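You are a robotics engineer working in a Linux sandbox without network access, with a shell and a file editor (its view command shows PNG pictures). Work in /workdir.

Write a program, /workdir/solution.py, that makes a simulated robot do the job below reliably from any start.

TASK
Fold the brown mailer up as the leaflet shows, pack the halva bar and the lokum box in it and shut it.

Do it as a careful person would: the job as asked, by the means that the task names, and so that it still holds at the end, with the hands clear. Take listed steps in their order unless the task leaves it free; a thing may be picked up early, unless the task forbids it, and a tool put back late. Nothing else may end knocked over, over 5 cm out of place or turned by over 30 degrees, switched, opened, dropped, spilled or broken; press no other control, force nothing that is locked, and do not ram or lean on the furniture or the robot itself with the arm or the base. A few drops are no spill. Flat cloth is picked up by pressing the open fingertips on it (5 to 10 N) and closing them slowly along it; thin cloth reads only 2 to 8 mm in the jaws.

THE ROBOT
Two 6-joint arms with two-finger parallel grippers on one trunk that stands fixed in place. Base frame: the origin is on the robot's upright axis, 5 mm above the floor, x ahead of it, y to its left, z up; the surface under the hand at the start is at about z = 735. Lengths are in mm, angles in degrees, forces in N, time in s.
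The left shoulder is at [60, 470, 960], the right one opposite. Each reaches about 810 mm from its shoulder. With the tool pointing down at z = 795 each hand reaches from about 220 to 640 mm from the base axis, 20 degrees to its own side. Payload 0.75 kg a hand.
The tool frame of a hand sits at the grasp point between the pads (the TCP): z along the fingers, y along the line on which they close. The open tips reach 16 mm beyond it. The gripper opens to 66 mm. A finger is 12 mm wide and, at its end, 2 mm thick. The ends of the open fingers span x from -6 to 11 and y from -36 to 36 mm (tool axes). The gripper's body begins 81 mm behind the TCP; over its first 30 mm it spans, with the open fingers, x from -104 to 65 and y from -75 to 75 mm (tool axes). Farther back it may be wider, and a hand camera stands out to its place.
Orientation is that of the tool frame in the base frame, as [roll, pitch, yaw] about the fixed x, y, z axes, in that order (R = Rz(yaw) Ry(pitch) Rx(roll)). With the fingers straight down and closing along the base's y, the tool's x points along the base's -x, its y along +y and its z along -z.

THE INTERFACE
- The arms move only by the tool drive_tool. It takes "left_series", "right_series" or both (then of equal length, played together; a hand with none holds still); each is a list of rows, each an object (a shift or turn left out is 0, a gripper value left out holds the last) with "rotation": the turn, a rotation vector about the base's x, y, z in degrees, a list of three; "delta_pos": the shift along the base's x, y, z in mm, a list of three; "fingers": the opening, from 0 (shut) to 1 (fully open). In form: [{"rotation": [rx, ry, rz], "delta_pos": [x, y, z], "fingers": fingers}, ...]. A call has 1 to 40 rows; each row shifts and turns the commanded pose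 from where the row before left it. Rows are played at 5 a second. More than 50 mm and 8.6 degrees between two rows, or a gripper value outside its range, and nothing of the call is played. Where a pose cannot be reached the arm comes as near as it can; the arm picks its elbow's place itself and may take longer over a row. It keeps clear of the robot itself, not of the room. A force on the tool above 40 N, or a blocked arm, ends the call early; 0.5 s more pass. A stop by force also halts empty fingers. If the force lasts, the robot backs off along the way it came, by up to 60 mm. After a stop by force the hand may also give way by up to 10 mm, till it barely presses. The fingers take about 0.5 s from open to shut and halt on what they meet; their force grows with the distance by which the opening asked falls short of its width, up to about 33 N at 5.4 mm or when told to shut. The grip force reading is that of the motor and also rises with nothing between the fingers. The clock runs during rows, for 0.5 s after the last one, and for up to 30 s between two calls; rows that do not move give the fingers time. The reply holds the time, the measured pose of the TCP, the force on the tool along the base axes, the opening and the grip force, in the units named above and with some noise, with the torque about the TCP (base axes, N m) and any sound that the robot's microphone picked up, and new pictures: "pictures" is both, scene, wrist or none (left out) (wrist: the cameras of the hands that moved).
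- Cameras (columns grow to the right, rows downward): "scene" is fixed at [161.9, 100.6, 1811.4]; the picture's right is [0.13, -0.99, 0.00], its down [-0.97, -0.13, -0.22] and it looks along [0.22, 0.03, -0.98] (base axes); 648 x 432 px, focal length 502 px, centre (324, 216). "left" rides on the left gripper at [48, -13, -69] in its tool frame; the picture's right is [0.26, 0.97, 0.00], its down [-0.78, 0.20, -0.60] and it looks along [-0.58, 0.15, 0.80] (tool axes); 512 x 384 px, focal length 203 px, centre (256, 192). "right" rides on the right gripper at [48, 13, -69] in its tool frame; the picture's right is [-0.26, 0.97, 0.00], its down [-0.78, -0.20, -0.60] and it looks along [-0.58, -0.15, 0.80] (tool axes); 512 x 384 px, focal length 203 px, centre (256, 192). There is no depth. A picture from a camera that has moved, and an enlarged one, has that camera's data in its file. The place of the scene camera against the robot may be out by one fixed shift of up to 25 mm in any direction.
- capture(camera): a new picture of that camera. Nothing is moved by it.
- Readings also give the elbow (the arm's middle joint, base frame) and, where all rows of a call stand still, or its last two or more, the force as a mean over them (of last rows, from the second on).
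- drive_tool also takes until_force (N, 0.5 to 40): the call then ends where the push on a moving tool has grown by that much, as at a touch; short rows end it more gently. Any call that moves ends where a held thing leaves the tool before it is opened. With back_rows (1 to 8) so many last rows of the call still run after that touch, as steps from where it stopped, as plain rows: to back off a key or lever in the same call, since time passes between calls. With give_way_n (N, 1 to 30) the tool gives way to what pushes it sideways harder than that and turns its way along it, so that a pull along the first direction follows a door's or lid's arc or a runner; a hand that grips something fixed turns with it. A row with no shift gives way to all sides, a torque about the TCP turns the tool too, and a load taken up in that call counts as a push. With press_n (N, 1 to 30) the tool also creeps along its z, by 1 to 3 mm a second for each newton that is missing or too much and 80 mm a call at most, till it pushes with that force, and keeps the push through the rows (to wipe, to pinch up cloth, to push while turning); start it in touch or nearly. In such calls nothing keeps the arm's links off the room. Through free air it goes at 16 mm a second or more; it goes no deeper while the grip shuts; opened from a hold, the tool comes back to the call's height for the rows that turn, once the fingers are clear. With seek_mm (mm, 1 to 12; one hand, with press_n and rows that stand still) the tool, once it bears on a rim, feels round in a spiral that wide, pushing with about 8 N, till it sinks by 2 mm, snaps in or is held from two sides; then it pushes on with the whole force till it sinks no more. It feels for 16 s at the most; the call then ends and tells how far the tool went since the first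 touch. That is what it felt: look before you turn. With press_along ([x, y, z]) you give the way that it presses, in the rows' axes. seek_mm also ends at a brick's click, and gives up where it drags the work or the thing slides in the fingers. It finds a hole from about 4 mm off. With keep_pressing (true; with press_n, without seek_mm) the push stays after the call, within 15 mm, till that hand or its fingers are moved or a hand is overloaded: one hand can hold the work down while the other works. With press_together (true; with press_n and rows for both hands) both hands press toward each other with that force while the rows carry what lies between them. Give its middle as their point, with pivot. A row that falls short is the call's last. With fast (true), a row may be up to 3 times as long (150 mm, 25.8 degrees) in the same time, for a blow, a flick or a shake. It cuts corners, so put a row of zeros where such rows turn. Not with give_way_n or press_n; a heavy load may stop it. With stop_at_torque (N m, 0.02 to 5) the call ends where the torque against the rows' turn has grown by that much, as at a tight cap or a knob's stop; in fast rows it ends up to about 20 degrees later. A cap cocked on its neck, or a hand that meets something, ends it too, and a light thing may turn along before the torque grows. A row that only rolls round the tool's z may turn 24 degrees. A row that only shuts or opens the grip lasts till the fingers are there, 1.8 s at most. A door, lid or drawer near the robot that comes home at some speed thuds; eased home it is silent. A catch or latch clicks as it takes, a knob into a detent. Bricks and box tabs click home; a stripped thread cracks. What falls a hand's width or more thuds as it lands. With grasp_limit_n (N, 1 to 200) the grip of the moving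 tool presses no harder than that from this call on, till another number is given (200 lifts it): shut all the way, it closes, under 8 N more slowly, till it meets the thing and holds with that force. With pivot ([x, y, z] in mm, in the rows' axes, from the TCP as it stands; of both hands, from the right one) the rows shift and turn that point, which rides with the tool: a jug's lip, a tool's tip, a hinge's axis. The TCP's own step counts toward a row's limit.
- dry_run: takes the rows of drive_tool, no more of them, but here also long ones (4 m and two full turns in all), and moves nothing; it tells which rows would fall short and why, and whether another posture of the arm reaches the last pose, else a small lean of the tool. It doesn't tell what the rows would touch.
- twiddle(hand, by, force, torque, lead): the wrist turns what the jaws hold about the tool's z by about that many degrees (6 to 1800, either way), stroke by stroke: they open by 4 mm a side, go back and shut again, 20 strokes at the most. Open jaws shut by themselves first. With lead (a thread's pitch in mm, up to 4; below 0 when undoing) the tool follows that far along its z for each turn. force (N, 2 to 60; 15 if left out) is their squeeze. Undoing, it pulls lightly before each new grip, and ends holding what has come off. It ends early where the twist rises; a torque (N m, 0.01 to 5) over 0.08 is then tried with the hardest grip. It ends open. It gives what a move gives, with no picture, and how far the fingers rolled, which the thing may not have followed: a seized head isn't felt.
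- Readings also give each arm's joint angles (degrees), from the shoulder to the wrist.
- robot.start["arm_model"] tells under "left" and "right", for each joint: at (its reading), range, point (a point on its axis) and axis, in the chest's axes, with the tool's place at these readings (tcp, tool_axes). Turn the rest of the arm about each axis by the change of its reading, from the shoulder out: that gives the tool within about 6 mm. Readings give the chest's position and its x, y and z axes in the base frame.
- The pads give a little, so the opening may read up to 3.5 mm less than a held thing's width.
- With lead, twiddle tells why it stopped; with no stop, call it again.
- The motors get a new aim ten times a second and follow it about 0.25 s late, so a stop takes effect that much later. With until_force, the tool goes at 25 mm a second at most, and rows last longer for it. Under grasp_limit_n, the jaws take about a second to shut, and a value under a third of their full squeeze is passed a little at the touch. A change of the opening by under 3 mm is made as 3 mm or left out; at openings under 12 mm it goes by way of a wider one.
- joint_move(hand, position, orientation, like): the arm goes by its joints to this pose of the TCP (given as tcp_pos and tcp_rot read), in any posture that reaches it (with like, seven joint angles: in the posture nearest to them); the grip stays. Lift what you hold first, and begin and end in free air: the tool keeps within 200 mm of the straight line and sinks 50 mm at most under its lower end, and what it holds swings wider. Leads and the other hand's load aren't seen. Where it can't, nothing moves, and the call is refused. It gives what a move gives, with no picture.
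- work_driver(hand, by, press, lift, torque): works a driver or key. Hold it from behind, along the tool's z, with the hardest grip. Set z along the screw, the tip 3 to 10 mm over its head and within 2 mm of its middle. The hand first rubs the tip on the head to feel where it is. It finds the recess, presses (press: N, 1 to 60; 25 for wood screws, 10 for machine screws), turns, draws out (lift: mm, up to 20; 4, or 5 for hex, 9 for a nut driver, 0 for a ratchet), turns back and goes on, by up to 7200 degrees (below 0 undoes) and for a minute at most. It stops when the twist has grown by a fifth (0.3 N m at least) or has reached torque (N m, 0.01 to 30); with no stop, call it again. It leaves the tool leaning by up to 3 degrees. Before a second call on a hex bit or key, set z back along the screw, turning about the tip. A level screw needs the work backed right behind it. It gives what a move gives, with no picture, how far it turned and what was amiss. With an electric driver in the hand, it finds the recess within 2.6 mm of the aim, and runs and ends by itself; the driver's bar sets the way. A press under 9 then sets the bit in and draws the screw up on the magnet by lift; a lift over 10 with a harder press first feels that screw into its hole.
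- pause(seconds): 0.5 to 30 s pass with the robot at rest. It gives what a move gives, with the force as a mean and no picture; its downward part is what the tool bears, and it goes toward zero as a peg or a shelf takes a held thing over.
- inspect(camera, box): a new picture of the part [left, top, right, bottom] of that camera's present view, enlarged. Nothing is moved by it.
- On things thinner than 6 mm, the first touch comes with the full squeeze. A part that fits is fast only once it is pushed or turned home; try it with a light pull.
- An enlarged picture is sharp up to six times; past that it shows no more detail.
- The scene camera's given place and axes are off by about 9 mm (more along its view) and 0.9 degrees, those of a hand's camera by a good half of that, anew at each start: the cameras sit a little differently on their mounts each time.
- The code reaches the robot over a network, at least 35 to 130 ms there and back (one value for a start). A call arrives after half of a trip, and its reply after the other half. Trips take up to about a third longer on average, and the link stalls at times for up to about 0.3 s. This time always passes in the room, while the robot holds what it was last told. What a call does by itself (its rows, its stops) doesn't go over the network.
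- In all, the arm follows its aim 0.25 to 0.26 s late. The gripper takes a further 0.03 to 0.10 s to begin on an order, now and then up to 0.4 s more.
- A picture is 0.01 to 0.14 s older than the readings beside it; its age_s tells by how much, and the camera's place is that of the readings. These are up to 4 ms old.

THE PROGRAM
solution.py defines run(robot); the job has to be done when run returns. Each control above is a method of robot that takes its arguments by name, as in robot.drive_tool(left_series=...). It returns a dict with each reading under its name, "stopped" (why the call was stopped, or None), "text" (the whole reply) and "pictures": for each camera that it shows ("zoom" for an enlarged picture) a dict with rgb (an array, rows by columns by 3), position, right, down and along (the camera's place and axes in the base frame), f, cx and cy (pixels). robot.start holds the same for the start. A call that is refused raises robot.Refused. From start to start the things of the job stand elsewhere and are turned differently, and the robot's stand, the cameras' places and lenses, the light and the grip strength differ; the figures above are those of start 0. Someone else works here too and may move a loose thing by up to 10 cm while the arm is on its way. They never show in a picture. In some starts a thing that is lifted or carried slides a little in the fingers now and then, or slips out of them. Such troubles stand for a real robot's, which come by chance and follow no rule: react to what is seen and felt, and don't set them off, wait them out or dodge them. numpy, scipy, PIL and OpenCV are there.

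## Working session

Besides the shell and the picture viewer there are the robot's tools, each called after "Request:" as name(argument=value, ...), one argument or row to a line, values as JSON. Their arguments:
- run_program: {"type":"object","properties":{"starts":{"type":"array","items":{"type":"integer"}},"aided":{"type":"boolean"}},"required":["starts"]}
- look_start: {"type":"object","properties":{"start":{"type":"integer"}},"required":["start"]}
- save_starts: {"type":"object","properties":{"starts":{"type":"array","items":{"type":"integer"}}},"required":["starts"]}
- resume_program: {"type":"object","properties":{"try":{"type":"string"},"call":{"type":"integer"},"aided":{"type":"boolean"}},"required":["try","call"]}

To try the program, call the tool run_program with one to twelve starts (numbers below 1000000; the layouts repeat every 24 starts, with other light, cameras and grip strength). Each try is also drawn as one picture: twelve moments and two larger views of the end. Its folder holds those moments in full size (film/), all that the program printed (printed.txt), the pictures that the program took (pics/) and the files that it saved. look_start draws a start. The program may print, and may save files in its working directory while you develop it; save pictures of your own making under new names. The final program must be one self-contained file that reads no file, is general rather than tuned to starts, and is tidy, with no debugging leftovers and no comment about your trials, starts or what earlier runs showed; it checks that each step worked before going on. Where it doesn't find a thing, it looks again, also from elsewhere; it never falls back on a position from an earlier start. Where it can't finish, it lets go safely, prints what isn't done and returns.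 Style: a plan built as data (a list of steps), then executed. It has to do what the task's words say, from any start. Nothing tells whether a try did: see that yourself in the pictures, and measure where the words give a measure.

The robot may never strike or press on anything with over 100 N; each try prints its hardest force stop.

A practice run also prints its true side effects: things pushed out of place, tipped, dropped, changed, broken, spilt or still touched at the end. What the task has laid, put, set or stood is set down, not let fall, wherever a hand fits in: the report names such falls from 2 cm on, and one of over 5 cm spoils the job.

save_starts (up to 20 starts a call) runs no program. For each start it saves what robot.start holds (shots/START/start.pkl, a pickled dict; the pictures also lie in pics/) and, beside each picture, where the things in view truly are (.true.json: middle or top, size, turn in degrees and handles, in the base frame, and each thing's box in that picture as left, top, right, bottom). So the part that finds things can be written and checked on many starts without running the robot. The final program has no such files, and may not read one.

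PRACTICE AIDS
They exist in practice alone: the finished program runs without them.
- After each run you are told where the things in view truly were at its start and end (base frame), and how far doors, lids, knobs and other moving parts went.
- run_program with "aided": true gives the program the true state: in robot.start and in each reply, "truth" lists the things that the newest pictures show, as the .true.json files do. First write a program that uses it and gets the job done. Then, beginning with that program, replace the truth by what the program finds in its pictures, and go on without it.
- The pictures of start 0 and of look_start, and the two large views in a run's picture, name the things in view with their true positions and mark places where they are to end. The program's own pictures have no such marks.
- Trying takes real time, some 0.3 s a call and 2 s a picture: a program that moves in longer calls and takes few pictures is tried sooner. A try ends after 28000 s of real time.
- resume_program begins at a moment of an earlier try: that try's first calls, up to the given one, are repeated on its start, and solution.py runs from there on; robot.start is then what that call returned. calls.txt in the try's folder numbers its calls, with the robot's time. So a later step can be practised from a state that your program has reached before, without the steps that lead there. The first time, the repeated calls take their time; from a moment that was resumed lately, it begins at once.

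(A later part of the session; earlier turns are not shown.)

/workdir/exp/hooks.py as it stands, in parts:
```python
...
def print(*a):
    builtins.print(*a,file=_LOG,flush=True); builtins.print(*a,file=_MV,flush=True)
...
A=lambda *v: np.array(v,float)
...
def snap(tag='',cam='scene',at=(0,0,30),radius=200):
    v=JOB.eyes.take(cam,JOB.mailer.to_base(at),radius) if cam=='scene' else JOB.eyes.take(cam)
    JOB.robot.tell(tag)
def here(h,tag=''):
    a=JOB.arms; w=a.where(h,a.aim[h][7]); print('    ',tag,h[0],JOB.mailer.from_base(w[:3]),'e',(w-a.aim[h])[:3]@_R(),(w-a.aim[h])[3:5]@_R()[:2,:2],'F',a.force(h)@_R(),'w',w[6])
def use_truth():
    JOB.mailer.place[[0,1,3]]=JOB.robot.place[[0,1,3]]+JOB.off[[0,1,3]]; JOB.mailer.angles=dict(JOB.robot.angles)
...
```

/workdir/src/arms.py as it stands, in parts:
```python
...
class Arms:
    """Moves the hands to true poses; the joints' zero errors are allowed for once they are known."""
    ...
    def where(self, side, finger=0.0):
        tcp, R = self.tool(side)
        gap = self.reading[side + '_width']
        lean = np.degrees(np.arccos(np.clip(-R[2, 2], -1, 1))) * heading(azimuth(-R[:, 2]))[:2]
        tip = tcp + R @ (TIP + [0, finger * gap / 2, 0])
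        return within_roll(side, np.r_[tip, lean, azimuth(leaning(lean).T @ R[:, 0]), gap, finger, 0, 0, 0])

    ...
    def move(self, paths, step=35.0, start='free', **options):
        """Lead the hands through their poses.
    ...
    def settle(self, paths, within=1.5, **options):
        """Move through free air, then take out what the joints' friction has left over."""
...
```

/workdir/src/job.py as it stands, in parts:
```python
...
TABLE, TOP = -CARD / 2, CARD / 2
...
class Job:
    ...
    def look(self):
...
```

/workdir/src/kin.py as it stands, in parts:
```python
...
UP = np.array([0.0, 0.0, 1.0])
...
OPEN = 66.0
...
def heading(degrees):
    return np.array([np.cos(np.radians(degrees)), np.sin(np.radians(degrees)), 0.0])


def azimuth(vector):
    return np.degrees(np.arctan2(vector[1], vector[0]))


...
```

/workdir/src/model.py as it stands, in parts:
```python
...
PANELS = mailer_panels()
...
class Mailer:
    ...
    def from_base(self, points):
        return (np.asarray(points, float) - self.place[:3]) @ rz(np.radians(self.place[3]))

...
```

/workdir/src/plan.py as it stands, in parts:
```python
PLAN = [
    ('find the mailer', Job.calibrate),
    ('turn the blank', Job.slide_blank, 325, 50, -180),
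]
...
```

```bash
cd /workdir && cat src/see.py src/job.py src/plan.py
```

```text
# ---------------------------------------------------------------- pictures
# Colours are (log red/green, log green/blue), counted from the colour of the table.

CARD_COLOUR = np.array([0.16, 0.24])
SWEETS = {'halva bar': ((110, 45, 18), (-0.31, 0.49)), 'lokum box': ((100, 48, 19), (0.45, -0.16))}


class View:
    """A picture with its camera: `axes` holds the picture's right, down and along as columns."""

    def __init__(self, name, picture, reading):
        self.name, self.reading = name, reading
        self.rgb = np.asarray(picture['rgb'])
        self.focal, self.centre = picture['f'], np.array([picture['cx'], picture['cy']]) - 0.5
        self.position = np.array(picture['position'], float)
        self.axes = np.column_stack([picture['right'], picture['down'], picture['along']])
        self.size = np.array(self.rgb.shape[1::-1])
        log = np.log(cv2.GaussianBlur(self.rgb.astype(np.float32), (0, 0), 0.7) + 2)
        self.colour, self.light = log[..., :2] - log[..., 1:], np.exp(log[..., 1])

    def balance(self, white):
        self.colour = self.colour - white[:2].astype(np.float32)
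        self.light = self.light / np.float32(white[2])

    def project(self, points):
        d = (points - self.position) @ self.axes
        return self.focal * d[..., :2] / np.maximum(d[..., 2:], 1.0) + self.centre

    def onto(self, pixels, height):
        """The points at this height that lie behind these pixels."""
        rays = np.c_[(pixels - self.centre) / self.focal, np.ones(len(pixels))] @ self.axes.T
        return self.position + rays * (height - self.position[2]) / rays[:, 2:]

    def shows(self, pixels, margin=2):
        return ((pixels >= margin) & (pixels < self.size - 1 - margin)).all(-1)

    def brown(self):
        """About 1 on card and 0 on the table."""
        return np.clip((self.colour / CARD_COLOUR).min(-1), -0.2, 1.1).astype(np.float32)


def sample(image, pixels):
    return map_coordinates(image, [pixels[..., 1], pixels[..., 0]], order=1)


def table_white(views, height):
    """Colour and brightness of the table, which is the brightest large thing in front of the robot."""
    grid = np.stack(np.meshgrid(np.arange(240, 570, 5), np.arange(-480, 480, 5), [height]), -1).reshape(-1, 3)
    seen = []
    for view in views:
        pixels = view.project(grid)
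        columns, rows = pixels[view.shows(pixels)].astype(int).T
        seen.append(np.c_[view.colour[rows, columns], view.light[rows, columns]])
    seen = np.concatenate(seen)
    seen = seen[seen[:, 2] < 245]
    return np.median(seen[seen[:, 2] >= np.percentile(seen[:, 2], 75)], axis=0)


def find_steps(image, pixels, normals, reach, usable=None):
    """Along each normal, the place where the image falls most within `reach` pixels, and that fall."""
    along = np.arange(-reach - 4, reach + 4.1, 0.5)
    line = pixels[:, None] + along[None, :, None] * normals[:, None]
    kernel = np.linspace(4, -4, 17) * np.exp(-np.linspace(4, -4, 17) ** 2 / 6)
    fall = np.lib.stride_tricks.sliding_window_view(sample(image, line), 17, 1) @ kernel / kernel[:8].sum()
    if usable is not None:
        fine = sample(usable, line) > 0.9
        fall *= fine[:, :-16] & fine[:, 14:-2] & fine[:, 16:]
    k, best = np.arange(len(pixels)), fall[:, 1:-1].argmax(1) + 1
    before, top, after = fall[k, best - 1], fall[k, best], fall[k, best + 1]
    shift = along[best + 8] + 0.25 * np.clip((after - before) / np.maximum(2 * top - before - after, 1e-6), -1, 1)
    return pixels + shift[:, None] * normals, top * (top >= np.maximum(before, after))


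def picture_normals(view, points, tangents, outward):
    """Pixels of edge points, and the edges' unit normals in the picture on the side of `outward`."""
    pixels = view.project(points)
    normals = (view.project(points + 0.1 * tangents) - pixels)[:, ::-1] * [1, -1]
    normals /= np.linalg.norm(normals, axis=1, keepdims=True) + 1e-9
    return pixels, normals * np.sign(((view.project(points + 0.1 * outward) - pixels) * normals).sum(1))[:, None]


def blank_outline():
    """Points on the outline of the flat blank, with their outward normals."""
    outlines = [np.array(panel[3], np.float32) for panel in PANELS.values()]
    found = []
    for outline in outlines:
        for a, b in zip(outline, np.roll(outline, -1, 0)):
            length = np.linalg.norm(b - a)
            normal, count = np.array([b[1] - a[1], a[0] - b[0]]) / length, max(1, int(length / 4))
            for point in a + (b - a) * (np.arange(count)[:, None] + 0.5) / count:
                if all(cv2.pointPolygonTest(other, (point + d * normal).tolist(), False) < 0
                       for other in outlines for d in (1, 6)):
                    found.append([*point, 0, *normal, 0])
    found = np.array(found)
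    tabs = (np.abs(found[:, 0]) > 223) & (np.abs(np.abs(found[:, 1]) - 31) < 13)
    return found[~tabs, :3], found[~tabs, 3:]


def finger_outline():
    """Points, tangents and outward directions on the outline that the open fingers show to their camera."""
    found = []
    for s in (-1, 1):
        for corner, tangent, outward, lengths in (
                ((8.48, s * 34.52, 15.64), (0.21, s * 0.42, -1), (1, 0, 0), np.arange(3, 36, 3)),
                ((-1.46, s * 33, 15.64), (-0.33, s * 0.09, -1), (-1, 0, 0), np.arange(3, 36, 3)),
                ((3.5, s * 33, 15.64), (1, 0, 0), (0, 0, 1), (-2.5, -1, 0, 1, 2.5))):
            found += [np.r_[np.add(corner, np.multiply(tangent, d)), tangent, outward] for d in lengths]
    return np.hsplit(np.array(found), 3)


BLANK, FINGERS = blank_outline(), finger_outline()


def find_blank(view, height):
    """The flat blank's rough place in a picture from above, and the share of its shape that matches."""
    cell, low = 4.0, np.array([-160.0, -660.0])
    grid = np.stack(np.meshgrid(low[0] + cell * np.arange(270), low[1] + cell * np.arange(330), [height],
                                indexing='ij'), -1)[:, :, 0]
    evidence = sample(np.clip(2 * view.brown() - 1, -1, 1) * (view.light > 0.33), view.project(grid))
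    best = (-np.inf, None)
    for yaw in range(-180, 180, 3):
        shape = np.zeros((161, 161), np.uint8)
        for *_, outline in PANELS.values():
            corners = np.array(outline) @ rz(np.radians(yaw))[:2, :2].T / cell + 80
            cv2.fillPoly(shape, [np.round(corners[:, ::-1] * 16).astype(np.int32)], 1, shift=4)
        shape = 2 * shape.astype(np.float32) - cv2.dilate(shape, np.ones((11, 11), np.uint8))
        _, score, _, at = cv2.minMaxLoc(cv2.matchTemplate(evidence, shape / np.abs(shape).sum(), cv2.TM_CCORR))
        if score > best[0]:
            best = score, Mailer([*(low + cell * (np.array(at[::-1]) + 80)), height, yaw])
    return best[::-1]


def blank_edges(view, mailer, reach):
    """Points of the flat blank's outline, where the picture shows them, and the outline's normals there."""
    points, outward = BLANK
    R = rz(np.radians(mailer.place[3]))
    facing = ((mailer.from_base(view.position) - points) * outward).sum(1) > 0
    points = points + np.where(facing, -CARD / 2, CARD / 2)[:, None] * UP
    pixels, normals = picture_normals(view, mailer.to_base(points), np.cross(UP, outward) @ R.T, outward @ R.T)
    found, fall = find_steps(view.brown(), pixels, normals, reach, (view.light > 0.28).astype(np.float32))
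    return points[fall > 0.45], found[fall > 0.45], normals[fall > 0.45]


def find_sweet(view, name, table):
    """(x, y, azimuth of the long side) of a sweet that lies at this height, or None if it isn't seen whole."""
    size, colour = map(np.array, SWEETS[name])
    share = view.colour @ colour / (colour @ colour)
    stray = np.abs(view.colour @ [colour[1], -colour[0]]) / (colour @ colour)
    mask = ((share > 0.45) & (stray < 0.55 * share) & (view.light > 0.13)).astype(np.uint8)
    mask = cv2.morphologyEx(mask, cv2.MORPH_CLOSE, np.ones((5, 5), np.uint8))
    corners = np.array([(x, y, z) for x in (-0.5, 0.5) for y in (-0.5, 0.5) for z in (0, 1)]) * size
    for contour in sorted(cv2.findContours(mask, cv2.RETR_EXTERNAL, cv2.CHAIN_APPROX_NONE)[0],
                          key=cv2.contourArea, reverse=True)[:6]:
        if cv2.contourArea(contour) < 60:
            break
        hull = cv2.convexHull(contour)[:, 0].astype(float)
        (x, y), (a, b), yaw = cv2.minAreaRect(view.onto(hull, table + size[2])[:, :2].astype(np.float32))
        if not (150 < x < 750 and abs(y) < 750 and 0.5 < a * b / size[0] / size[1] < 2.5):
            continue
        ways = np.array([heading(angle)[:2] for angle in range(0, 360, 10)]).T
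        scale = (np.array([x, y, table]) - view.position) @ view.axes[:, 2] / view.focal

        def misfit(place):
            drawn = view.project(corners @ rz(np.radians(place[2])).T + [place[0], place[1], table])
            return ((drawn @ ways).max(0) - (hull @ ways).max(0) - 0.5) * scale

        fit = least_squares(misfit, [x, y, yaw + (90 if b > a else 0)], loss='soft_l1')
        if np.sqrt(np.mean(fit.fun ** 2)) < 2.5 + scale:
            return fit.x
    return None


class Eyes:
    """Takes pictures and knows, once calibrated, where the cameras truly are."""

    def __init__(self, robot, arms):
        self.robot, self.arms = robot, arms
        scene = View('scene', robot.capture(camera='scene')['pictures']['scene'], None)
        self.scene, self.given = scene, (scene.position, scene.axes)
        self.error = {name: np.zeros(6) for name in ('scene', *SIDE)}
        self.white = {}

    def mount(self, side):
        """A hand camera's place and axes in the tool frame."""
        s, error = SIDE[side], self.error[side]
        axes = Rotation.from_euler('xyz', [-36.7, 0, 90 + 14.8 * s], degrees=True).as_matrix()
        return np.array([48, 12.6 * s, -68.5]) + error[:3], turn(np.radians(error[3:])) @ axes

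    def locate(self, view):
        if view.name == 'scene':
            error = self.error['scene']
            view.position, view.axes = self.given[0] + error[:3], turn(np.radians(error[3:])) @ self.given[1]
        else:
            (tcp, R), (position, axes) = self.arms.tool(view.name, view.reading), self.mount(view.name)
            view.position, view.axes = tcp + R @ position, R @ axes
        return view

    def take(self, name, about=None, radius=300.0):
        """A new picture; for the scene camera, `about` a point enlarges the part around it."""
        if about is None:
            picture = self.robot.capture(camera=name)['pictures'][name]
        else:
            whole = self.locate(self.scene)
            half = min(whole.focal * radius / np.linalg.norm(about - whole.position) / whole.size[1], 0.5) * whole.size
            middle = np.clip(whole.project(about), half, whole.size - half)
            box = np.r_[middle - half, middle + half].astype(int).tolist()
            picture = self.robot.inspect(camera=name, box=box)['pictures']['zoom']
        view = self.locate(View(name, picture, self.arms.reading))
        if name in self.white:
            view.balance(self.white[name])
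        return view

    def find_fingers(self, side, views):
        """Place a hand camera against its own open fingers, which stay dark in all its pictures."""
        dark = -np.log(np.percentile([view.light for view in views], 75, axis=0))
        view = views[0]

        def drawn(error):
            self.error[side] = error
            view.position, view.axes = self.mount(side)
            return picture_normals(view, *FINGERS)

        def contrast(error):
            pixels, normals = drawn(error)
            return np.sum((sample(dark, pixels - 6 * normals) - sample(dark, pixels + 6 * normals))
                          * view.shows(pixels, 7))

        span = np.arange(-15, 16, 3.0)
        error = max((np.array([x, y, z, 0, 0, 0]) for x in span for y in span for z in span), key=contrast)
        for reach in (8, 4, 3):
            pixels, normals = drawn(error)
            found, fall = find_steps(-np.exp(-dark), pixels, normals, reach)
            use = (fall > 0.15) & view.shows(pixels, reach + 4)
            error = least_squares(lambda e: np.r_[((drawn(e)[0] - found) * normals).sum(1)[use], e[3:] / 0.5],
                                  error, loss='soft_l1').x
        drawn(error)
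        return FINGERS[0][use], found[use], normals[use]

    def calibrate(self, views, mailer):
        """Fit the joints' zeros, the cameras' places and the flat blank's place to pictures of the blank."""
        fingers = {side: self.find_fingers(side, [view for view in views if view.name == side]) for side in SIDE}
        lens = next(view for view in views if view.name != 'scene')
        edges = [self.match_blank(self.locate(view), mailer) for view in views]
        spread = np.r_[[2, 0.6, 0.6, 4, 2, 3] * 2, [8, 8, 8, 0.4, 0.4, 0.4] * 2, [15, 15, 15, 0.8, 0.8, 0.8]]

        def misfit(x):
            self.arms.zero = dict(zip(SIDE, np.radians(x[:12]).reshape(2, 6)))
            self.error = dict(zip((*SIDE, 'scene'), x[12:30].reshape(3, 6)))
            mailer.place = x[30:]
            parts = [x[:30] / spread]
            for side, (points, found, normals) in fingers.items():
                lens.position, lens.axes = self.mount(side)
                parts.append(((lens.project(points) - found) * normals).sum(1) * 2)
            for view, (points, found, normals) in zip(views, edges):
                parts.append(((self.locate(view).project(mailer.to_base(points)) - found) * normals).sum(1) / 3)
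            return parts

        x = np.r_[np.degrees(np.r_[self.arms.zero['left'], self.arms.zero['right']]),
                  self.error['left'], self.error['right'], self.error['scene'], mailer.place]
        for reach, softness in ((10, 3.0), (5, 1.0), (4, 1.0)):
            x = least_squares(lambda x: np.concatenate(misfit(x)), x, loss='cauchy', f_scale=softness,
                              x_scale=np.r_[spread, 10, 10, 10, 1], max_nfev=25).x
            left = [3 * np.median(np.abs(part)) if len(part) > 30 else np.inf for part in misfit(x)[3:]]
            edges = [blank_edges(self.locate(view), mailer, reach) for view in views]
        return np.array(left)

    @staticmethod
    def match_blank(view, mailer):
        """The blank's edges in a picture whose camera is only roughly known."""
        position, axes, x = view.position, view.axes, np.zeros(6)
        for reach in (40, 30, 20, 12, 6):
            points, found, normals = blank_edges(view, mailer, reach)

            def misfit(x):
                view.position, view.axes = position + 30 * x[:3], turn(0.1 * x[3:]) @ axes
                return np.r_[((view.project(mailer.to_base(points)) - found) * normals).sum(1), x * reach / 2]

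            x = least_squares(misfit, x, loss='cauchy', f_scale=reach / 5, max_nfev=15).x
            misfit(x)
        return blank_edges(view, mailer, 4)


# ---------------------------------------------------------------- the job

ROUGH_TABLE = 737.0
TABLE, TOP = -CARD / 2, CARD / 2


def own(side, point, lean=0.0, toward=0.0, camera=180.0, gap=0.0):
    """A pose written for the right hand, mirrored for the left one."""
    s = SIDE[side]
    return hand_pose(np.multiply(point, [1, s, 1]), lean, s * toward, s * camera, gap)


class Job:
    def __init__(self, robot):
        self.robot = robot
        self.arms = Arms(robot)
        self.eyes = Eyes(robot, self.arms)
        self.mailer = None

    def rest(self, *sides):
        self.arms.move({side: own(side, (330, -300, 900), 10, -90, 240, OPEN) for side in sides or SIDE}, step=45)

    def calibrate(self):
        """Look at the flat blank from several sides to learn where the hands and the cameras truly are."""
        arms, eyes = self.arms, self.eyes
        self.rest()
        views = [eyes.take('scene', np.array([360, 0, ROUGH_TABLE]), 300)]
        for side in SIDE:
            for post in (((330, -150, 880), 0, 0, 250), ((290, -60, 840), 40, -80, 180),
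                         ((300, -20, 860), 0, 0, 160), ((360, -60, 860), 25, 170, 215),
                         ((420, -120, 870), 0, 0, 330), ((380, -130, 840), 25, -45, 290)):
                arms.move({side: [own(side, *post, OPEN)] * 3}, step=45)
                views.append(eyes.take(side))
            self.rest(side)
        for name in ('scene', *SIDE):
            same = [view for view in views if view.name == name]
            eyes.white[name] = table_white(same, ROUGH_TABLE)
            for view in same:
                view.balance(eyes.white[name])
        self.mailer, match = find_blank(views[0], ROUGH_TABLE)
        misfit = eyes.calibrate(views, self.mailer)
        print(match, misfit * 10, self.mailer.place)

    def look(self):
        view = self.eyes.take('scene', np.array([350, 0, self.mailer.place[2]]), 290)
        self.mailer, match = find_blank(view, self.mailer.place[2])
        for reach in (8, 4):
            points, found, normals = blank_edges(view, self.mailer, reach)

            def misfit(x):
                self.mailer.place[[0, 1, 3]] = x
                return ((view.project(self.mailer.to_base(points)) - found) * normals).sum(1)
            misfit(least_squares(misfit, self.mailer.place[[0, 1, 3]], loss='cauchy').x)

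    def slide_blank(self, x, y, yaw):
        """Slide and turn the flat blank under one fingertip of each hand."""
        arms, hub = self.arms, np.array([0, 25, TOP])
        for _ in range(5):
            self.look()
            goal = Mailer([x, y, self.mailer.place[2], yaw])
            start, end = self.mailer.to_base(hub), goal.to_base(hub)
            left_to_turn = wrap(yaw - self.mailer.place[3])
            if abs(left_to_turn) < 7 and np.linalg.norm(end - start) < 15:
                return
            angle = left_to_turn / np.ceil(abs(left_to_turn) / 85)
            paths = {}
            for side, s in SIDE.items():
                paths[side] = [hand_pose(start + min(1, 2 * k) * (end - start) + 105 * heading(-90 * s + (k - 0.5) * angle),
                                         12, -100 * s) for k in np.linspace(0, 1, 9)]
            arms.settle({side: [shifted(path[0], 50 * UP), shifted(path[0], 8 * UP)] for side, path in paths.items()}, within=3)
            arms.press(SIDE, 7)
            arms.move({side: [shifted(pose, 8 * UP) for pose in path[1:]] for side, path in paths.items()}, step=10, onward=True,
                      press_n=7, press_along=list(-UP))
            arms.move({side: shifted(arms.where(side), 50 * UP) for side in SIDE})
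            self.rest()
        raise Trouble('the blank does not slide into place')


PLAN = [
    ('find the mailer', Job.calibrate),
    ('turn the blank', Job.slide_blank, 325, 50, -180),
]


def run(robot):
    job = Job(robot)
    for name, step, *arguments in PLAN:
        step(job, *arguments)
```

```bash
cd /workdir && cat exp/hooks.py exp/x.py tools/build.py tools/last.sh tools/mont.py
```

```text
import pickle,builtins,traceback,time,base64,zlib
_LOG=open('out.txt','w'); _MV=open('moves.txt','w')
def print(*a):
    builtins.print(*a,file=_LOG,flush=True); builtins.print(*a,file=_MV,flush=True)
np.set_printoptions(suppress=True,precision=1,linewidth=200)
A=lambda *v: np.array(v,float)
def short(n): return ''.join(w[0].upper() if w in SIDE else w[0] if (w in('front','back') and 'ear' in n) else w[:2].capitalize() if ' ' in n else w for w in n.split())
def true_name(n):
    n=n.replace('brown mailer ','')
    for a,b in ((' wall top',' top'),(' wall',''),('lid wing','wing'),('tuck flap','flap')): n=n.replace(a,b)
    return n
class Proxy:
    def __init__(s,robot,n=0):
        s._r=robot; s.n=n; s.start=robot.start; s.Refused=robot.Refused; s.angles={}; s.place=None; s.tilt=0; s.things={}; s.pics=[]; s.log=[]; s.note(robot.start)
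    def note(s,r):
        for t in r.get('truth',[]) if r.get('pictures') else []:
            s.things[t['name']]=t
            if 'now' in t: s.angles[true_name(t['name'])]=t['now']
            if t['name']=='brown mailer': s.place=np.r_[t['centre'],t['yaw']]; s.tilt=t['tilt']
    def __getattr__(s,name):
        f=getattr(s._r,name)
        def call(**kw):
            s.n+=1; r=f(**kw); s.note(r)
            if name=='drive_tool':
                s.log.append((s.n,kw,{k:v for k,v in r.items() if k not in('pictures','truth')}))
                ex=[l[:230] for l in r['text'].split('\n') if not l.startswith(('time_s','left_','right_','chest','stops so far','left joints','right joints'))]
                if ex: builtins.print('   !',s.n,ex,file=_MV,flush=True)
                ex=[l for l in ex if not any(k in l for k in('pressed','keeps pressing','pushes with'))]
                if ex: builtins.print('   !',s.n,ex,file=_LOG,flush=True)
            return r
        return call
    def tell(s,tag=''):
        if s.place is not None: print(s.n,'  TRUE',tag,s.place,f'tilt{s.tilt}' if s.tilt else '',' '.join(f'{short(k)}={s.angles[k]:.0f}' for k in PANELS if abs(s.angles.get(k,0))>.4))
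_move=Arms.move
def move(s,paths,*a,**kw):
    try: _move(s,paths,*a,**kw)
    finally: builtins.print(s.robot.n,'P' if 'press_n' in kw else ' ',*[f"{h[0]} {JOB.mailer.from_base(s.tip(h)) if JOB.mailer else s.tip(h)} e{(s.tip(h)-s.aim[h][:3])@_R()} F{s.force(h)@_R()} w{s.reading[h+'_width']}" for h in paths],file=_MV,flush=True)
def _R(): return rz(np.radians(JOB.mailer.place[3])) if JOB.mailer else np.eye(3)
Arms.move=move
def snap(tag='',cam='scene',at=(0,0,30),radius=200):
    v=JOB.eyes.take(cam,JOB.mailer.to_base(at),radius) if cam=='scene' else JOB.eyes.take(cam)
    JOB.robot.tell(tag)
def here(h,tag=''):
    a=JOB.arms; w=a.where(h,a.aim[h][7]); print('    ',tag,h[0],JOB.mailer.from_base(w[:3]),'e',(w-a.aim[h])[:3]@_R(),(w-a.aim[h])[3:5]@_R()[:2,:2],'F',a.force(h)@_R(),'w',w[6])
def use_truth():
    JOB.mailer.place[[0,1,3]]=JOB.robot.place[[0,1,3]]+JOB.off[[0,1,3]]; JOB.mailer.angles=dict(JOB.robot.angles)
def state(job):
    return dict(zero=job.arms.zero,aim=job.arms.aim,command=job.arms.command,error=job.eyes.error,white=job.eyes.white,mailer=job.mailer and (job.mailer.place,job.mailer.angles),
        extra={k:v for k,v in vars(job).items() if k not in('robot','arms','eyes','mailer')},n=job.robot.n,angles=job.robot.angles)
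def run(robot):
    global JOB
    st=pickle.loads(zlib.decompress(base64.b64decode(STATE))) if STATE else None
    robot=Proxy(robot,st['n'] if st else 0); JOB=job=Job(robot); states={}
    if st:
        job.arms.zero=st['zero']; job.arms.aim={h:np.r_[a,0,0,0][:11] for h,a in st['aim'].items()}; job.arms.command=st.get('command',job.arms.command); job.eyes.error=st['error']; job.eyes.white=st['white']; job.mailer=Mailer(*st['mailer']); vars(job).update(st['extra'])
        robot.angles={**st['angles'],**robot.angles}
    for k,(name,step,*args) in list(enumerate(PLAN))[FIRST:LAST]:
        print(f'== {k} {name} (call {robot.n}, {job.arms.reading.get("time_s")} s)')
        try: step(job,*args)
        except Exception as e:
            print('FAILED',repr(e) if isinstance(e,Trouble) else traceback.format_exc()[-900:])
            if job.mailer: snap('fail')
            break
        states[k+1]=pickle.dumps(state(job)); pickle.dump(states,open('states.pkl','wb'))
    pickle.dump(robot.log,open('log.pkl','wb'))
    print('end',robot.n,job.arms.reading.get('time_s'))
def lift(job):
    job.look(); arms,m=job.arms,job.mailer
    p=hand_pose(A(330,230,m.place[2]+TABLE)); az=azimuth(p[:3]-shoulder('left')); Rr=rz(np.radians(az))
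    arms.settle({'left':[shifted(p,40*UP),shifted(p,4*UP)]})
    for f in [(0,0,-16),(0,6,-16),(0,-6,-16),(0,0,-16),(6,0,-16),(-6,0,-16),(0,0,-16),(0,0,0)]:
        arms.move({'left':[shifted(p,force=Rr@f)]*3},start='onward'); q=arms.joints('left')
        print(f,(arms.tip('left')-p[:3])@Rr,arms.force('left')@Rr,np.degrees(arms.command['left']-q),joint_loads('left',q,p[:3],-arms.force('left'))/1000)
    arms.move({'left':shifted(p,40*UP)},start='onward')
    hold=m.pose((-30,50,TOP),10,90,0)
    arms.settle({'right':[shifted(hold,60*UP),shifted(hold,4*UP)]}); arms.move({'right':[hold,shifted(hold,force=-22*UP)]},start='onward'); here('right')
    def P(a,r,F,dz=0,fz=0):
        a=np.radians(a); u=A(0,-np.cos(a),np.sin(a))
        return m.pose(A(-30,-59,TABLE+.5+dz)+r*u,12,-90,0,40,1,-F*u+fz*UP)
    arms.settle({'left':[P(0,68,0,30),P(0,68,0,4)]})
    arms.move({'left':[P(0,68,0),P(0,68,0,0,-5)]},start='onward'); here('left')
    arms.move({'left':[P(0,61,4,0,-5),P(0,61,9,0,-3)]},start='onward'); here('left'); snap('edge','left')
    for aa in ((0,5,10),(20,30,40,50)):
        arms.move({'left':[P(a,61,9) for a in aa]},start='onward',step=6); here('left'); snap('up','left')
    here('right')
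PLAN.append(('lift',lift))
"""build.py [first[:last]] [run folder to resume from] [extra file] ; 'final' builds the plain program"""
import sys,pickle,base64,zlib,glob,os
a=sys.argv[1:]
src=''.join(open(f'/workdir/src/{m}.py').read() for m in('kin','model','arms','see','track','job','plan') if os.path.exists(f'/workdir/src/{m}.py'))
if a[:1]!=['final']:
    rng=(a[0] if a else '0').split(':'); first=int(rng[0]); last=int(rng[1]) if len(rng)>1 else None
    st=''
    src+=open('/workdir/exp/hooks.py').read()
    for x in a[1:]:
        if x.endswith('.py'): src+=open(x).read()
        else:
            d=glob.glob(f'/workdir/runs/{x}*')[0]; S=pickle.load(open(d+'/states.pkl','rb')); b=S[max(k for k in S if k<=first)]; st=base64.b64encode(zlib.compress(b)).decode(); print('resume',os.path.basename(d),'call',pickle.loads(b)['n'])
    src+=f'\nFIRST,LAST,STATE={first},{last},{st!r}\n'
compile(src,'solution.py','exec'); open('/workdir/solution.py','w').write(src)
#!/bin/bash
# last.sh [cols] [scale] [n] : print + montage of the last run's pictures
N=$(ls /workdir/runs | tail -1 | cut -d_ -f1)
for R in /workdir/runs/${N}_*; do echo $R; cat $R/out.txt; done
python3 /workdir/tools/mont.py /workdir/view/a.png ${1:-4} ${2:-0.6} $(for R in /workdir/runs/${N}_*; do ls $R/pics/*.png | grep -v /000_ | sort -V | tail -${3:-12}; done)
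import sys
from PIL import Image, ImageDraw
def mont(files, out, cols=3, scale=1.0, labels=None):
    ims=[Image.open(f).convert('RGB') for f in files]
    w=max(i.width for i in ims); h=max(i.height for i in ims)
    w2=int(w*scale);h2=int(h*scale)
    rows=(len(ims)+cols-1)//cols
    M=Image.new('RGB',(w2*cols,h2*rows))
    for k,i in enumerate(ims):
        i=i.resize((int(i.width*scale),int(i.height*scale)),Image.LANCZOS)
        ImageDraw.Draw(i).text((3,3),labels[k] if labels else '/'.join(files[k].split('/')[-3:]),fill=(255,255,0))
        M.paste(i,((k%cols)*w2,(k//cols)*h2))
    M.save(out)
if __name__=='__main__':
    mont(sys.argv[4:],sys.argv[1],int(sys.argv[2]),float(sys.argv[3]))
```

View /workdir/start0/pics/000_scene.png

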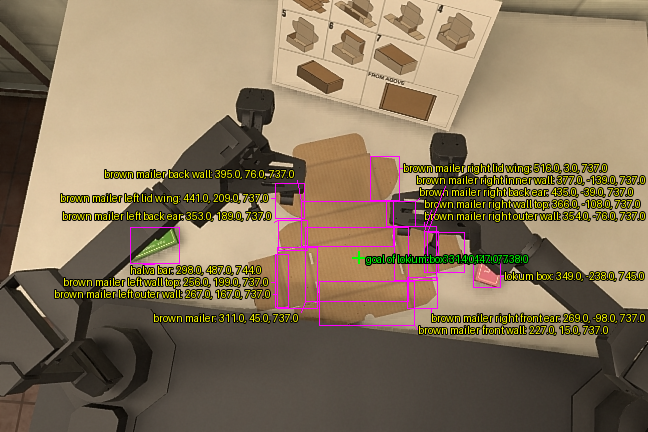

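```bash
cd /workdir && cat tools/fric.py tools/common.py && cat runs/017_start16/out.txt && ls view pics runs/017_start16 runs/017_start16/* && cat runs/017_start16/printed.txt | head -50
```

```text
from common import *
for m in('kin','model','arms'): exec(open(f'/workdir/src/{m}.py').read())
np.set_printoptions(precision=2,floatmode='fixed',sign=' ')
posts=[((0,0,90),0,0,0),((0,-100,70),0,0,0),((0,-100,70),45,-90,0),((0,-100,70),30,90,0),((0,-60,70),35,180,0),((-40,-130,70),25,0,0),((0,-100,70),0,0,90),((0,-100,70),40,-90,90),((40,-100,70),0,0,180)]
for st in (16,0,3):
  L=pickle.load(open(f'runs/013_start{st}/log.pkl','rb')); r0=pickle.load(open(f'shots/{st}/start.pkl','rb'))
  for h in SIDE:
    s=SIDE[h]; es=L[1:10] if h=='left' else L[14:23]; prev=np.r_[330,-400*s,930,0,0,180,0,0]; D=[]
    R0=Rotation.from_euler('xyz',r0[h+'_tcp_rot'],degrees=True).as_matrix()
    for e,(off,t,az,ro) in zip(es,posts):
        r=e['r']; q=np.radians(np.delete(r[h+'_joint angles'],2)); p,R=e['cmd'][h]
        cur=np.r_[p,t*heading(s*az)[:2],180+s*ro,0,0]
        v=np.degrees(inverse(h,*tool_frame(cur),q)-inverse(h,*tool_frame(cur*.9+prev*.1),q)); prev=cur
        q=inverse(h,np.array(r[h+'_tcp_pos']),Rotation.from_euler('xyz',r[h+'_tcp_rot'],degrees=True).as_matrix(),q)
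        D.append((p-16*R[:,2],R,q,v,r))
    def E(x): return np.array([np.degrees(inverse(h,p+x[:3],R@turn(x[3:6]/57.3),q)-q) for p,R,q,v,r in D])
    V=np.array([d[3] for d in D])
    f=least_squares(lambda x:((E(x)-x[6:]*np.sign(V))*(abs(V)>.4)).ravel(),np.zeros(12),loss='soft_l1',f_scale=.1)
    print(st,h,f.x,np.median(abs(f.fun[f.fun!=0])))
    if st==16 and h=='left':
        for e,d in zip(E(f.x),D): print(d[3].round(1),e,np.degrees(d[2][1:3]).round(),joint_loads(h,d[2],d[0],-np.array(d[4][h+'_ft_force']))[:3]/1000)
import sys,json,glob,pickle,os; sys.path.insert(0,'/workdir/src')
import numpy as np, cv2
from PIL import Image
np.set_printoptions(suppress=True,precision=2,linewidth=220)
def loadpic(f):
    c={k:(np.array(v) if isinstance(v,list) else v) for k,v in json.load(open(f[:-4]+'.json')).items()}
    c['rgb']=np.array(Image.open(f).convert('RGB')); return c
def proj(c,p):
    d=p-c['position']; z=d@c['along']; return np.stack([c['cx']+c['f']*(d@c['right'])/z,c['cy']+c['f']*(d@c['down'])/z],-1)
def truth(s):
    T={}
    for c in ('scene','left','right'):
        for t in json.load(open(f'/workdir/shots/{s}/pics/000_{c}.true.json'))['things']: T[t['name']]=t
    return T
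== 2 lift (call 30, 109.8 s)
(0, 0, -16) [-1.   0.9 -0. ] [-2.   0.1 17.3] [ 0.   1.2  0.8  0.2 -0.4  0.5] [ 0.   5.8  2.   0.1 -0.5  0. ]
(0, 6, -16) [-1.2  1.2 -0.1] [-2.9 -5.2 17.6] [-1.5  1.1  0.9 -0.7 -0.7 -0.1] [-1.9  5.7  1.7 -0.6 -0.6 -0. ]
(0, -6, -16) [-0.8  0.7 -0.1] [-5.5  6.6 19.6] [ 1.5  1.1  1.   1.6 -0.6 -0.2] [ 2.4  5.8  0.7  0.9 -1.4  0.1]
(0, 0, -16) [-0.9  0.9 -0.1] [-5.2 -1.4 21.5] [ 0.1  1.1  1.  -0.2 -0.7 -0. ] [-0.5  6.6  1.2 -0.1 -1.2  0. ]
(6, 0, -16) [-0.7  1.3 -0.2] [-13.5  -1.1  29.1] [ 0.1  0.9  0.1  0.1 -3.1 -0.1] [-0.4  7.5 -1.3 -0.1 -3.   0. ]
(-6, 0, -16) [-3.8  0.9  0.2] [8.8 0.9 9.2] [ 0.   1.3  1.9  0.2  1.1 -0.1] [ 0.3  5.3  5.6  0.2  1.8 -0. ]
(0, 0, -16) [-3.8  1.4  0. ] [-4.   0.1 22.9] [ 0.   1.1  1.   0.5 -1.5 -0.2] [ 0.   7.4  2.   0.1 -1.   0. ]
(0, 0, 0) [-3.9  1.4  0.2] [-9.7 -0.7 10.9] [ 0.1 -0.2  0.4  0.2 -1.4  0.1] [-0.3  1.8 -2.6 -0.1 -2.1  0. ]
      r [-29.4  48.6   2. ] e [ 0.6 -1.4  0.5] [0.5 0.1] F [-2.4 -3.8 19.9] w 0.0
      l [ -30.9 -126.1   -1.3] e [-0.9  0.9 -0.3] [ 0.  -0.1] F [ 0.  -1.6  2.8] w 40.0
      l [ -33.5 -118.    -1.2] e [-3.5  2.  -0.2] [ 1.  -0.9] F [  5.3 -19.1  15.9] w 41.8
56   TRUE edge [ 319.   49.  738. -170.]  
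      l [ -34.8 -115.4    0.2] e [-4.8  3.6 -9.4] [ 1.2 -0.8] F [ 0.7 -9.5 -5.3] w 41.0
58   TRUE up [ 320.   47.  738. -170.]  front=1
      l [ -33.6 -112.2   25.6] e [ -3.6 -14.  -20.1] [-0.5  1.6] F [ -0.2 -13.1  -7.3] w 41.5
60   TRUE up [ 320.   46.  743. -170.] tilt5 front=11 back=5 LOu=1 ROu=1
      r [-29.1  52.2   2.4] e [0.9 2.2 0.9] [ 0.2 -0.7] F [-2.5 -1.  24.6] w 0.0
end 60 148.3
runs/017_start16/calls.txt
runs/017_start16/film.png
runs/017_start16/log.pkl
runs/017_start16/moves.txt
runs/017_start16/out.txt
runs/017_start16/printed.txt
runs/017_start16/solution.py
runs/017_start16/states.pkl

pics:

runs/017_start16:
calls.txt
film
film.png
log.pkl
moves.txt
out.txt
pics
printed.txt
solution.py
states.pkl

runs/017_start16/film:
00_110s.png
01_110s.png
02_110s.png
03_116s.png
04_123s.png
05_123s.png
06_129s.png
07_129s.png
08_138s.png
09_146s.png
10_146s.png
11_149s.png

runs/017_start16/pics:
089_zoom.json
089_zoom.png
090_scene.json
090_scene.png
091_zoom.json
091_zoom.png
120_left.json
120_left.png
123_left.json
123_left.png
125_left.json
125_left.png

view:
a.png
b.png
```

View /workdir/runs/017_start16/film.png

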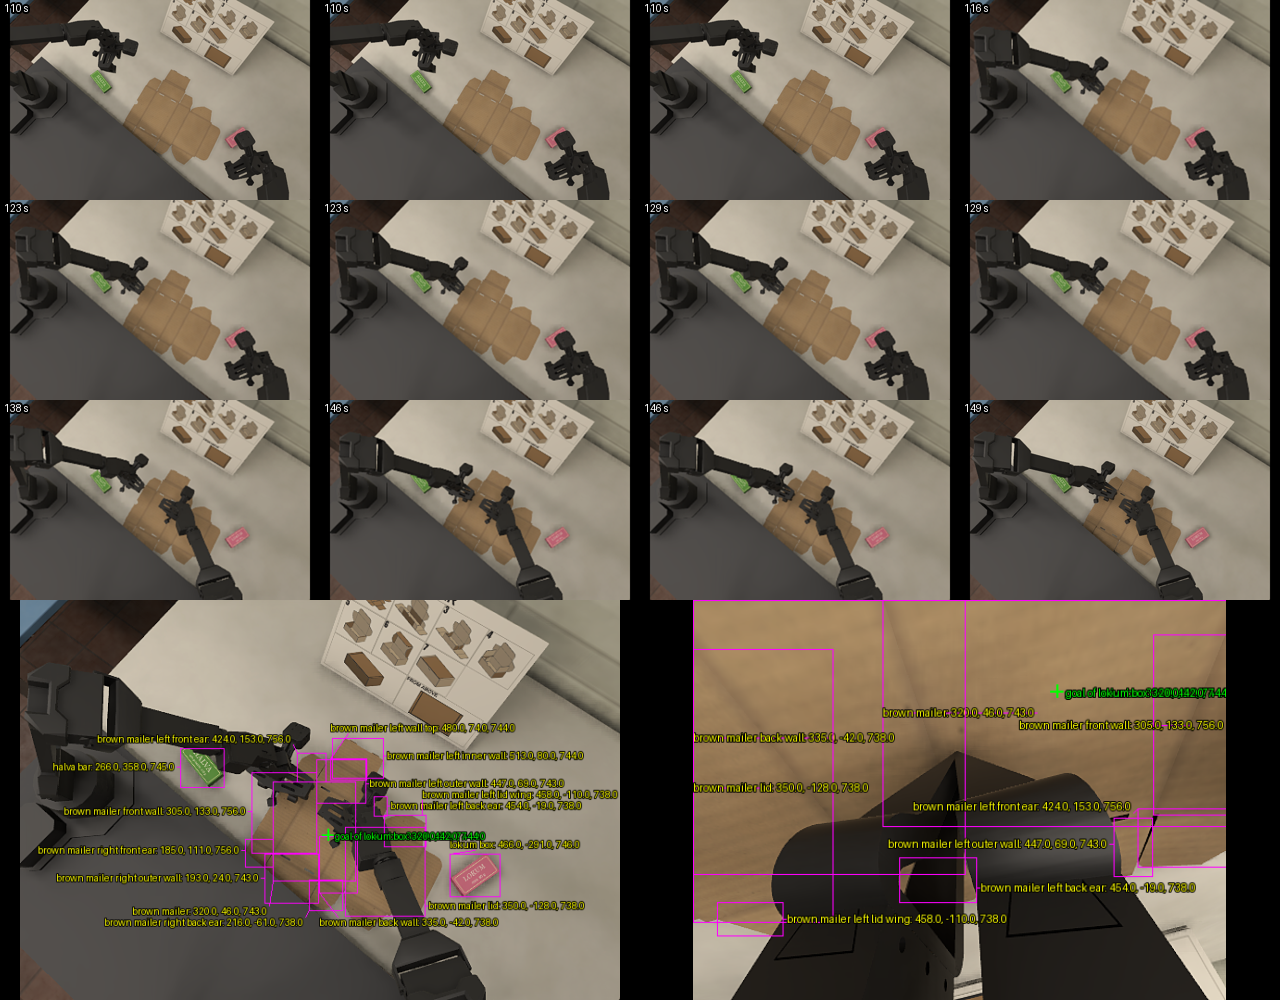

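```bash
cd /workdir && python3 -c "
import json
d=json.load(open('shots/16/pics/000_scene.true.json'))
for t in d['things']: print(t)
print({k:v for k,v in d.items() if k!='things'})
"; ls runs/*/pics | grep zoom | head -30
```

```text
{'name': 'brown mailer', 'centre': [293.0, -2.0, 738.0], 'size': [196.0, 118.0, 3.0], 'yaw': -90.0, 'tilt': 0, 'foot_top_z': [736.0, 739.0], 'box': [278, 223, 384, 325]}
{'name': 'halva bar', 'centre': [266.0, 358.0, 745.0], 'size': [110.0, 45.0, 18.0], 'yaw': -101.0, 'tilt': 0, 'foot_top_z': [736.0, 754.0], 'box': [193, 175, 219, 202]}
{'name': 'brown mailer inside', 'top': [297.0, -2.0, 739.0], 'size': [152.0, 91.0], 'yaw': -90.0}
{'name': 'lokum box', 'centre': [466.0, -291.0, 746.0], 'size': [100.0, 48.0, 19.0], 'yaw': -17.0, 'tilt': 0, 'foot_top_z': [736.0, 755.0], 'box': [473, 274, 518, 320]}
{'name': 'brown mailer right back ear', 'centre': [382.0, -123.0, 738.0], 'handles': [[378.0, -144.0, 738.0]], 'moves': 'turns', 'axis': [-1.0, 0.0, 0.0], 'pivot': [383.0, -97.0, 738.0], 'now': 0.0, 'shut_open': [90.0, 0.0], 'box': [385, 270, 410, 294]}
{'name': 'brown mailer right outer wall', 'centre': [293.0, -131.0, 738.0], 'moves': 'turns', 'axis': [-1.0, 0.0, 0.0], 'pivot': [293.0, -101.0, 738.0], 'now': -0.0, 'shut_open': [90.0, 0.0], 'box': [350, 284, 408, 345]}
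{'name': 'brown mailer right wall top', 'centre': [294.0, -165.0, 738.0], 'moves': 'turns', 'axis': [-1.0, 0.0, 0.0], 'pivot': [293.0, -162.0, 738.0], 'now': 0.0, 'shut_open': [90.0, 0.0], 'box': [374, 301, 409, 345]}
{'name': 'brown mailer right inner wall', 'centre': [294.0, -199.0, 738.0], 'handles': [[294.0, -221.0, 738.0]], 'moves': 'turns', 'axis': [-1.0, 0.0, 0.0], 'pivot': [294.0, -169.0, 738.0], 'now': 0.0, 'shut_open': [90.0, 0.0], 'box': [377, 302, 420, 363]}
{'name': 'brown mailer back wall', 'centre': [382.0, -2.0, 738.0], 'moves': 'turns', 'axis': [0.0, -1.0, 0.0], 'pivot': [352.0, -2.0, 738.0], 'now': -0.0, 'shut_open': [90.0, 0.0], 'box': [314, 202, 391, 279]}
{'name': 'brown mailer right front ear', 'centre': [205.0, -124.0, 738.0], 'handles': [[209.0, -145.0, 738.0]], 'moves': 'turns', 'axis': [-1.0, 0.0, 0.0], 'pivot': [203.0, -98.0, 738.0], 'now': -0.0, 'shut_open': [90.0, 0.0], 'box': [331, 325, 367, 358]}
{'name': 'brown mailer right lid wing', 'centre': [472.0, -111.0, 738.0], 'handles': [[484.0, -133.0, 738.0]], 'moves': 'turns', 'axis': [-1.0, 0.0, 0.0], 'pivot': [469.0, -89.0, 738.0], 'now': 0.0, 'shut_open': [90.0, 0.0], 'box': [400, 218, 436, 255]}
{'name': 'brown mailer lid', 'centre': [470.0, -2.0, 738.0], 'moves': 'turns', 'axis': [0.0, -1.0, 0.0], 'pivot': [413.0, -2.0, 738.0], 'now': -0.0, 'shut_open': [90.0, 0.0], 'box': [335, 166, 430, 253]}
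{'name': 'brown mailer front wall', 'centre': [204.0, -3.0, 738.0], 'moves': 'turns', 'axis': [0.0, 1.0, 0.0], 'pivot': [234.0, -3.0, 738.0], 'now': 0.0, 'shut_open': [90.0, 0.0], 'box': [261, 266, 349, 346]}
{'name': 'brown mailer left back ear', 'centre': [380.0, 119.0, 738.0], 'handles': [[376.0, 140.0, 738.0]], 'moves': 'turns', 'axis': [1.0, 0.0, 0.0], 'pivot': [383.0, 93.0, 738.0], 'now': 0.0, 'shut_open': [90.0, 0.0], 'box': [302, 193, 331, 222]}
{'name': 'brown mailer left outer wall', 'centre': [292.0, 127.0, 738.0], 'moves': 'turns', 'axis': [1.0, 0.0, 0.0], 'pivot': [292.0, 96.0, 738.0], 'now': -0.0, 'shut_open': [90.0, 0.0], 'box': [255, 216, 313, 265]}
{'name': 'brown mailer left wall top', 'centre': [292.0, 160.0, 738.0], 'moves': 'turns', 'axis': [1.0, 0.0, 0.0], 'pivot': [292.0, 157.0, 738.0], 'now': 0.0, 'shut_open': [90.0, 0.0], 'box': [254, 232, 267, 245]}
{'time_s': 0.0}
002_zoom.json
002_zoom.png
003_zoom.json
003_zoom.png
004_zoom.json
004_zoom.png
005_zoom.json
005_zoom.png
006_zoom.json
006_zoom.png
007_zoom.json
007_zoom.png
008_zoom.json
008_zoom.png
009_zoom.json
009_zoom.png
010_zoom.json
010_zoom.png
002_zoom.json
002_zoom.png
003_zoom.json
003_zoom.png
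004_zoom.json
004_zoom.png
005_zoom.json
005_zoom.png
006_zoom.json
006_zoom.png
007_zoom.json
007_zoom.png
```

```bash
cd /workdir && ls runs/003_start5/pics/*.png | head -20; python3 tools/mont.py view/a.png 3 0.62 $(ls runs/003_start5/pics/*zoom.png | head -9)
```

```text
runs/003_start5/pics/000_left.png
runs/003_start5/pics/000_right.png
runs/003_start5/pics/000_scene.png
runs/003_start5/pics/001_left.png
runs/003_start5/pics/001_right.png
runs/003_start5/pics/001_scene.png
runs/003_start5/pics/002_zoom.png
runs/003_start5/pics/003_zoom.png
runs/003_start5/pics/004_zoom.png
runs/003_start5/pics/005_zoom.png
runs/003_start5/pics/006_zoom.png
runs/003_start5/pics/007_zoom.png
runs/003_start5/pics/008_zoom.png
runs/003_start5/pics/009_zoom.png
runs/003_start5/pics/010_zoom.png
```

View /workdir/view/a.png

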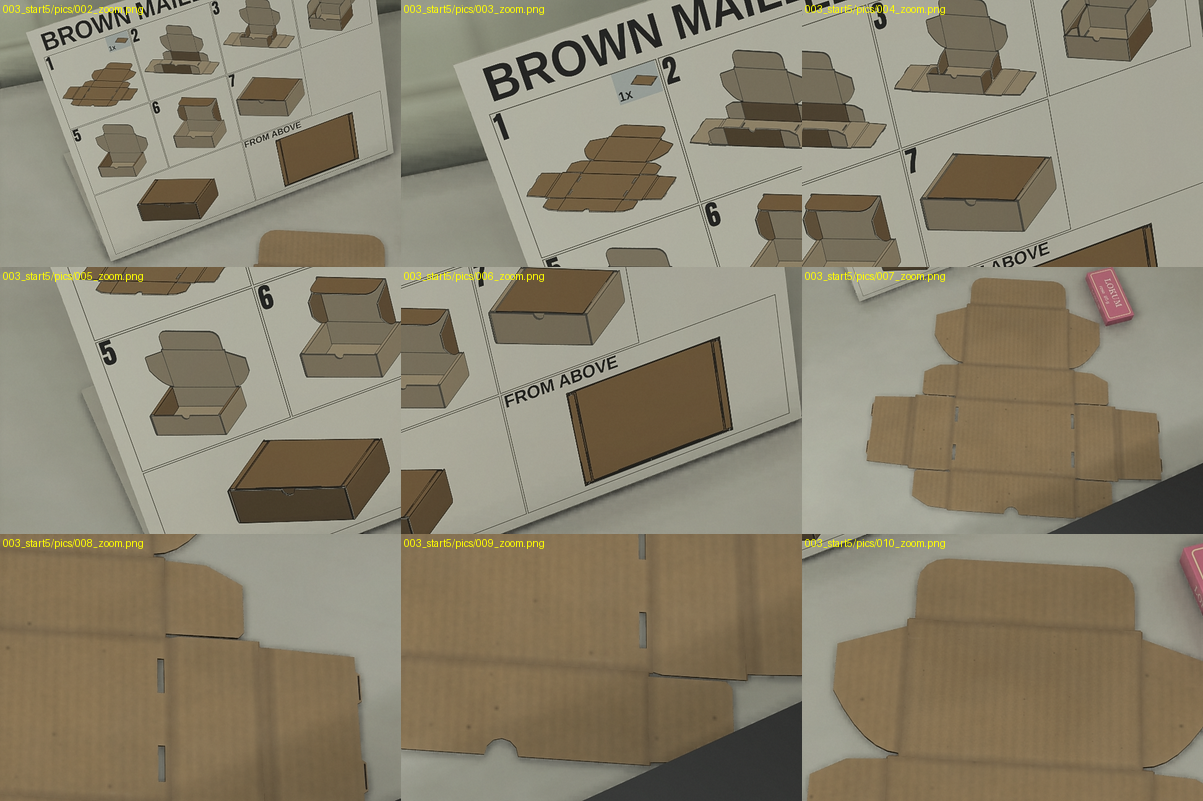

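```bash
cd /workdir && cat >> src/model.py <<'EOF'


class Section:
    """The upright plane across a level hinge, with coordinates (outward from the hinge, up).

    `camera` (+1 or -1) puts the hand's camera to the left or right of the outward direction.
    """

    def __init__(self, mailer, name, camera, along=0.0):
        _, point, away, _ = PANELS[name]
        self.mailer, self.camera = mailer, camera
        self.axes = np.array([[*away, 0.0], UP])
        self.origin = np.array([*point, 0.0]) + along * np.abs(np.cross(*self.axes))

    def pose(self, point, lean=0.0, gap=0.0, finger=0.0, force=(0, 0)):
        """The hand leans outward by `lean`; finger +1 is the outer one."""
        outward = azimuth(self.axes[0])
        return self.mailer.pose(self.origin + point @ self.axes, lean, outward, outward + 90 * self.camera,
                                gap, finger * self.camera, force @ self.axes)


def polar(radius, degrees):
    return radius * heading(degrees)[:2]
EOF
cat > exp/x.py <<'EOF'
def pinch_lift(job,h,S,L,lean=55,grip=9,press=20):
    arms=job.arms
    arms.settle({h:[S.pose(A(L+6,50),6,OPEN,1),S.pose(A(L+6,TABLE+4),6,OPEN,1)]})
    arms.move({h:[S.pose(A(L+6,TABLE),6,OPEN,1,(0,-4)),S.pose(A(L,TABLE),6,OPEN,1,(-2,-4))]},start='onward'); here(h,'edge')
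    arms.move({h:[S.pose(A(L,TABLE),2,OPEN,1,(0,-press))]},start='onward'); here(h,'down')
    arms.play({h:[(np.zeros(3),np.zeros(3),(OPEN-12)/OPEN)]*3},grasp_limit_n=grip); here(h,'shut'); snap('shut',h)
    at=(job.mailer.from_base(arms.where(h,-S.camera)[:3])-S.origin)@S.axes.T; print('inner',at)
    gap=arms.reading[h+'_width']
    arms.aim[h]=S.pose(at,2,gap,-1,(0,-press)); arms.squeeze=12
    for ls in ((0,-10,-20),(-30,-40,-lean)):
        arms.move({h:[S.pose(at+A(0,3*np.sin(np.radians(-l))),l,gap,-1,(0,-press)) for l in ls]},start='onward'); here(h,'up'); snap('up',h)
    arms.squeeze=0
    arms.move({h:[S.pose(at+A(0,3),-lean,OPEN,-1,(0,-8)),S.pose(at+A(0,3),-lean,OPEN,-1),S.pose(at+A(-10,30),-lean,OPEN,-1),S.pose(at+A(0,60),-20,OPEN,-1)]},start='onward'); snap('free',h)
_play=Arms.play
def play(s,rows,**o):
    q=getattr(s,'squeeze',0)
    _play(s,{h:[(a,b,c-q/OPEN) for a,b,c in r] for h,r in rows.items()},**o)
Arms.play=play
def lift(job):
    job.look(); job.off=job.mailer.place-job.robot.place; print(job.off)
    pinch_lift(job,'right',Section(job.mailer,'flap',-1),55)
    use_truth()
    pinch_lift(job,'left',Section(job.mailer,'front',1,35),61,lean=45)
PLAN.append(('lift',lift))
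EOF
python3 tools/build.py 2 014 exp/x.py; tail -5 runs/014_start16/calls.txt; tail -3 runs/017_start16/calls.txt
```

```text
resume 014_start16 call 29
66 104.1 s drive_tool
67 106.4 s drive_tool
68 107.4 s drive_tool
69 109.6 s drive_tool
70 109.8 s inspect
99 146.1 s capture
100 148.3 s drive_tool
101 148.6 s capture
```

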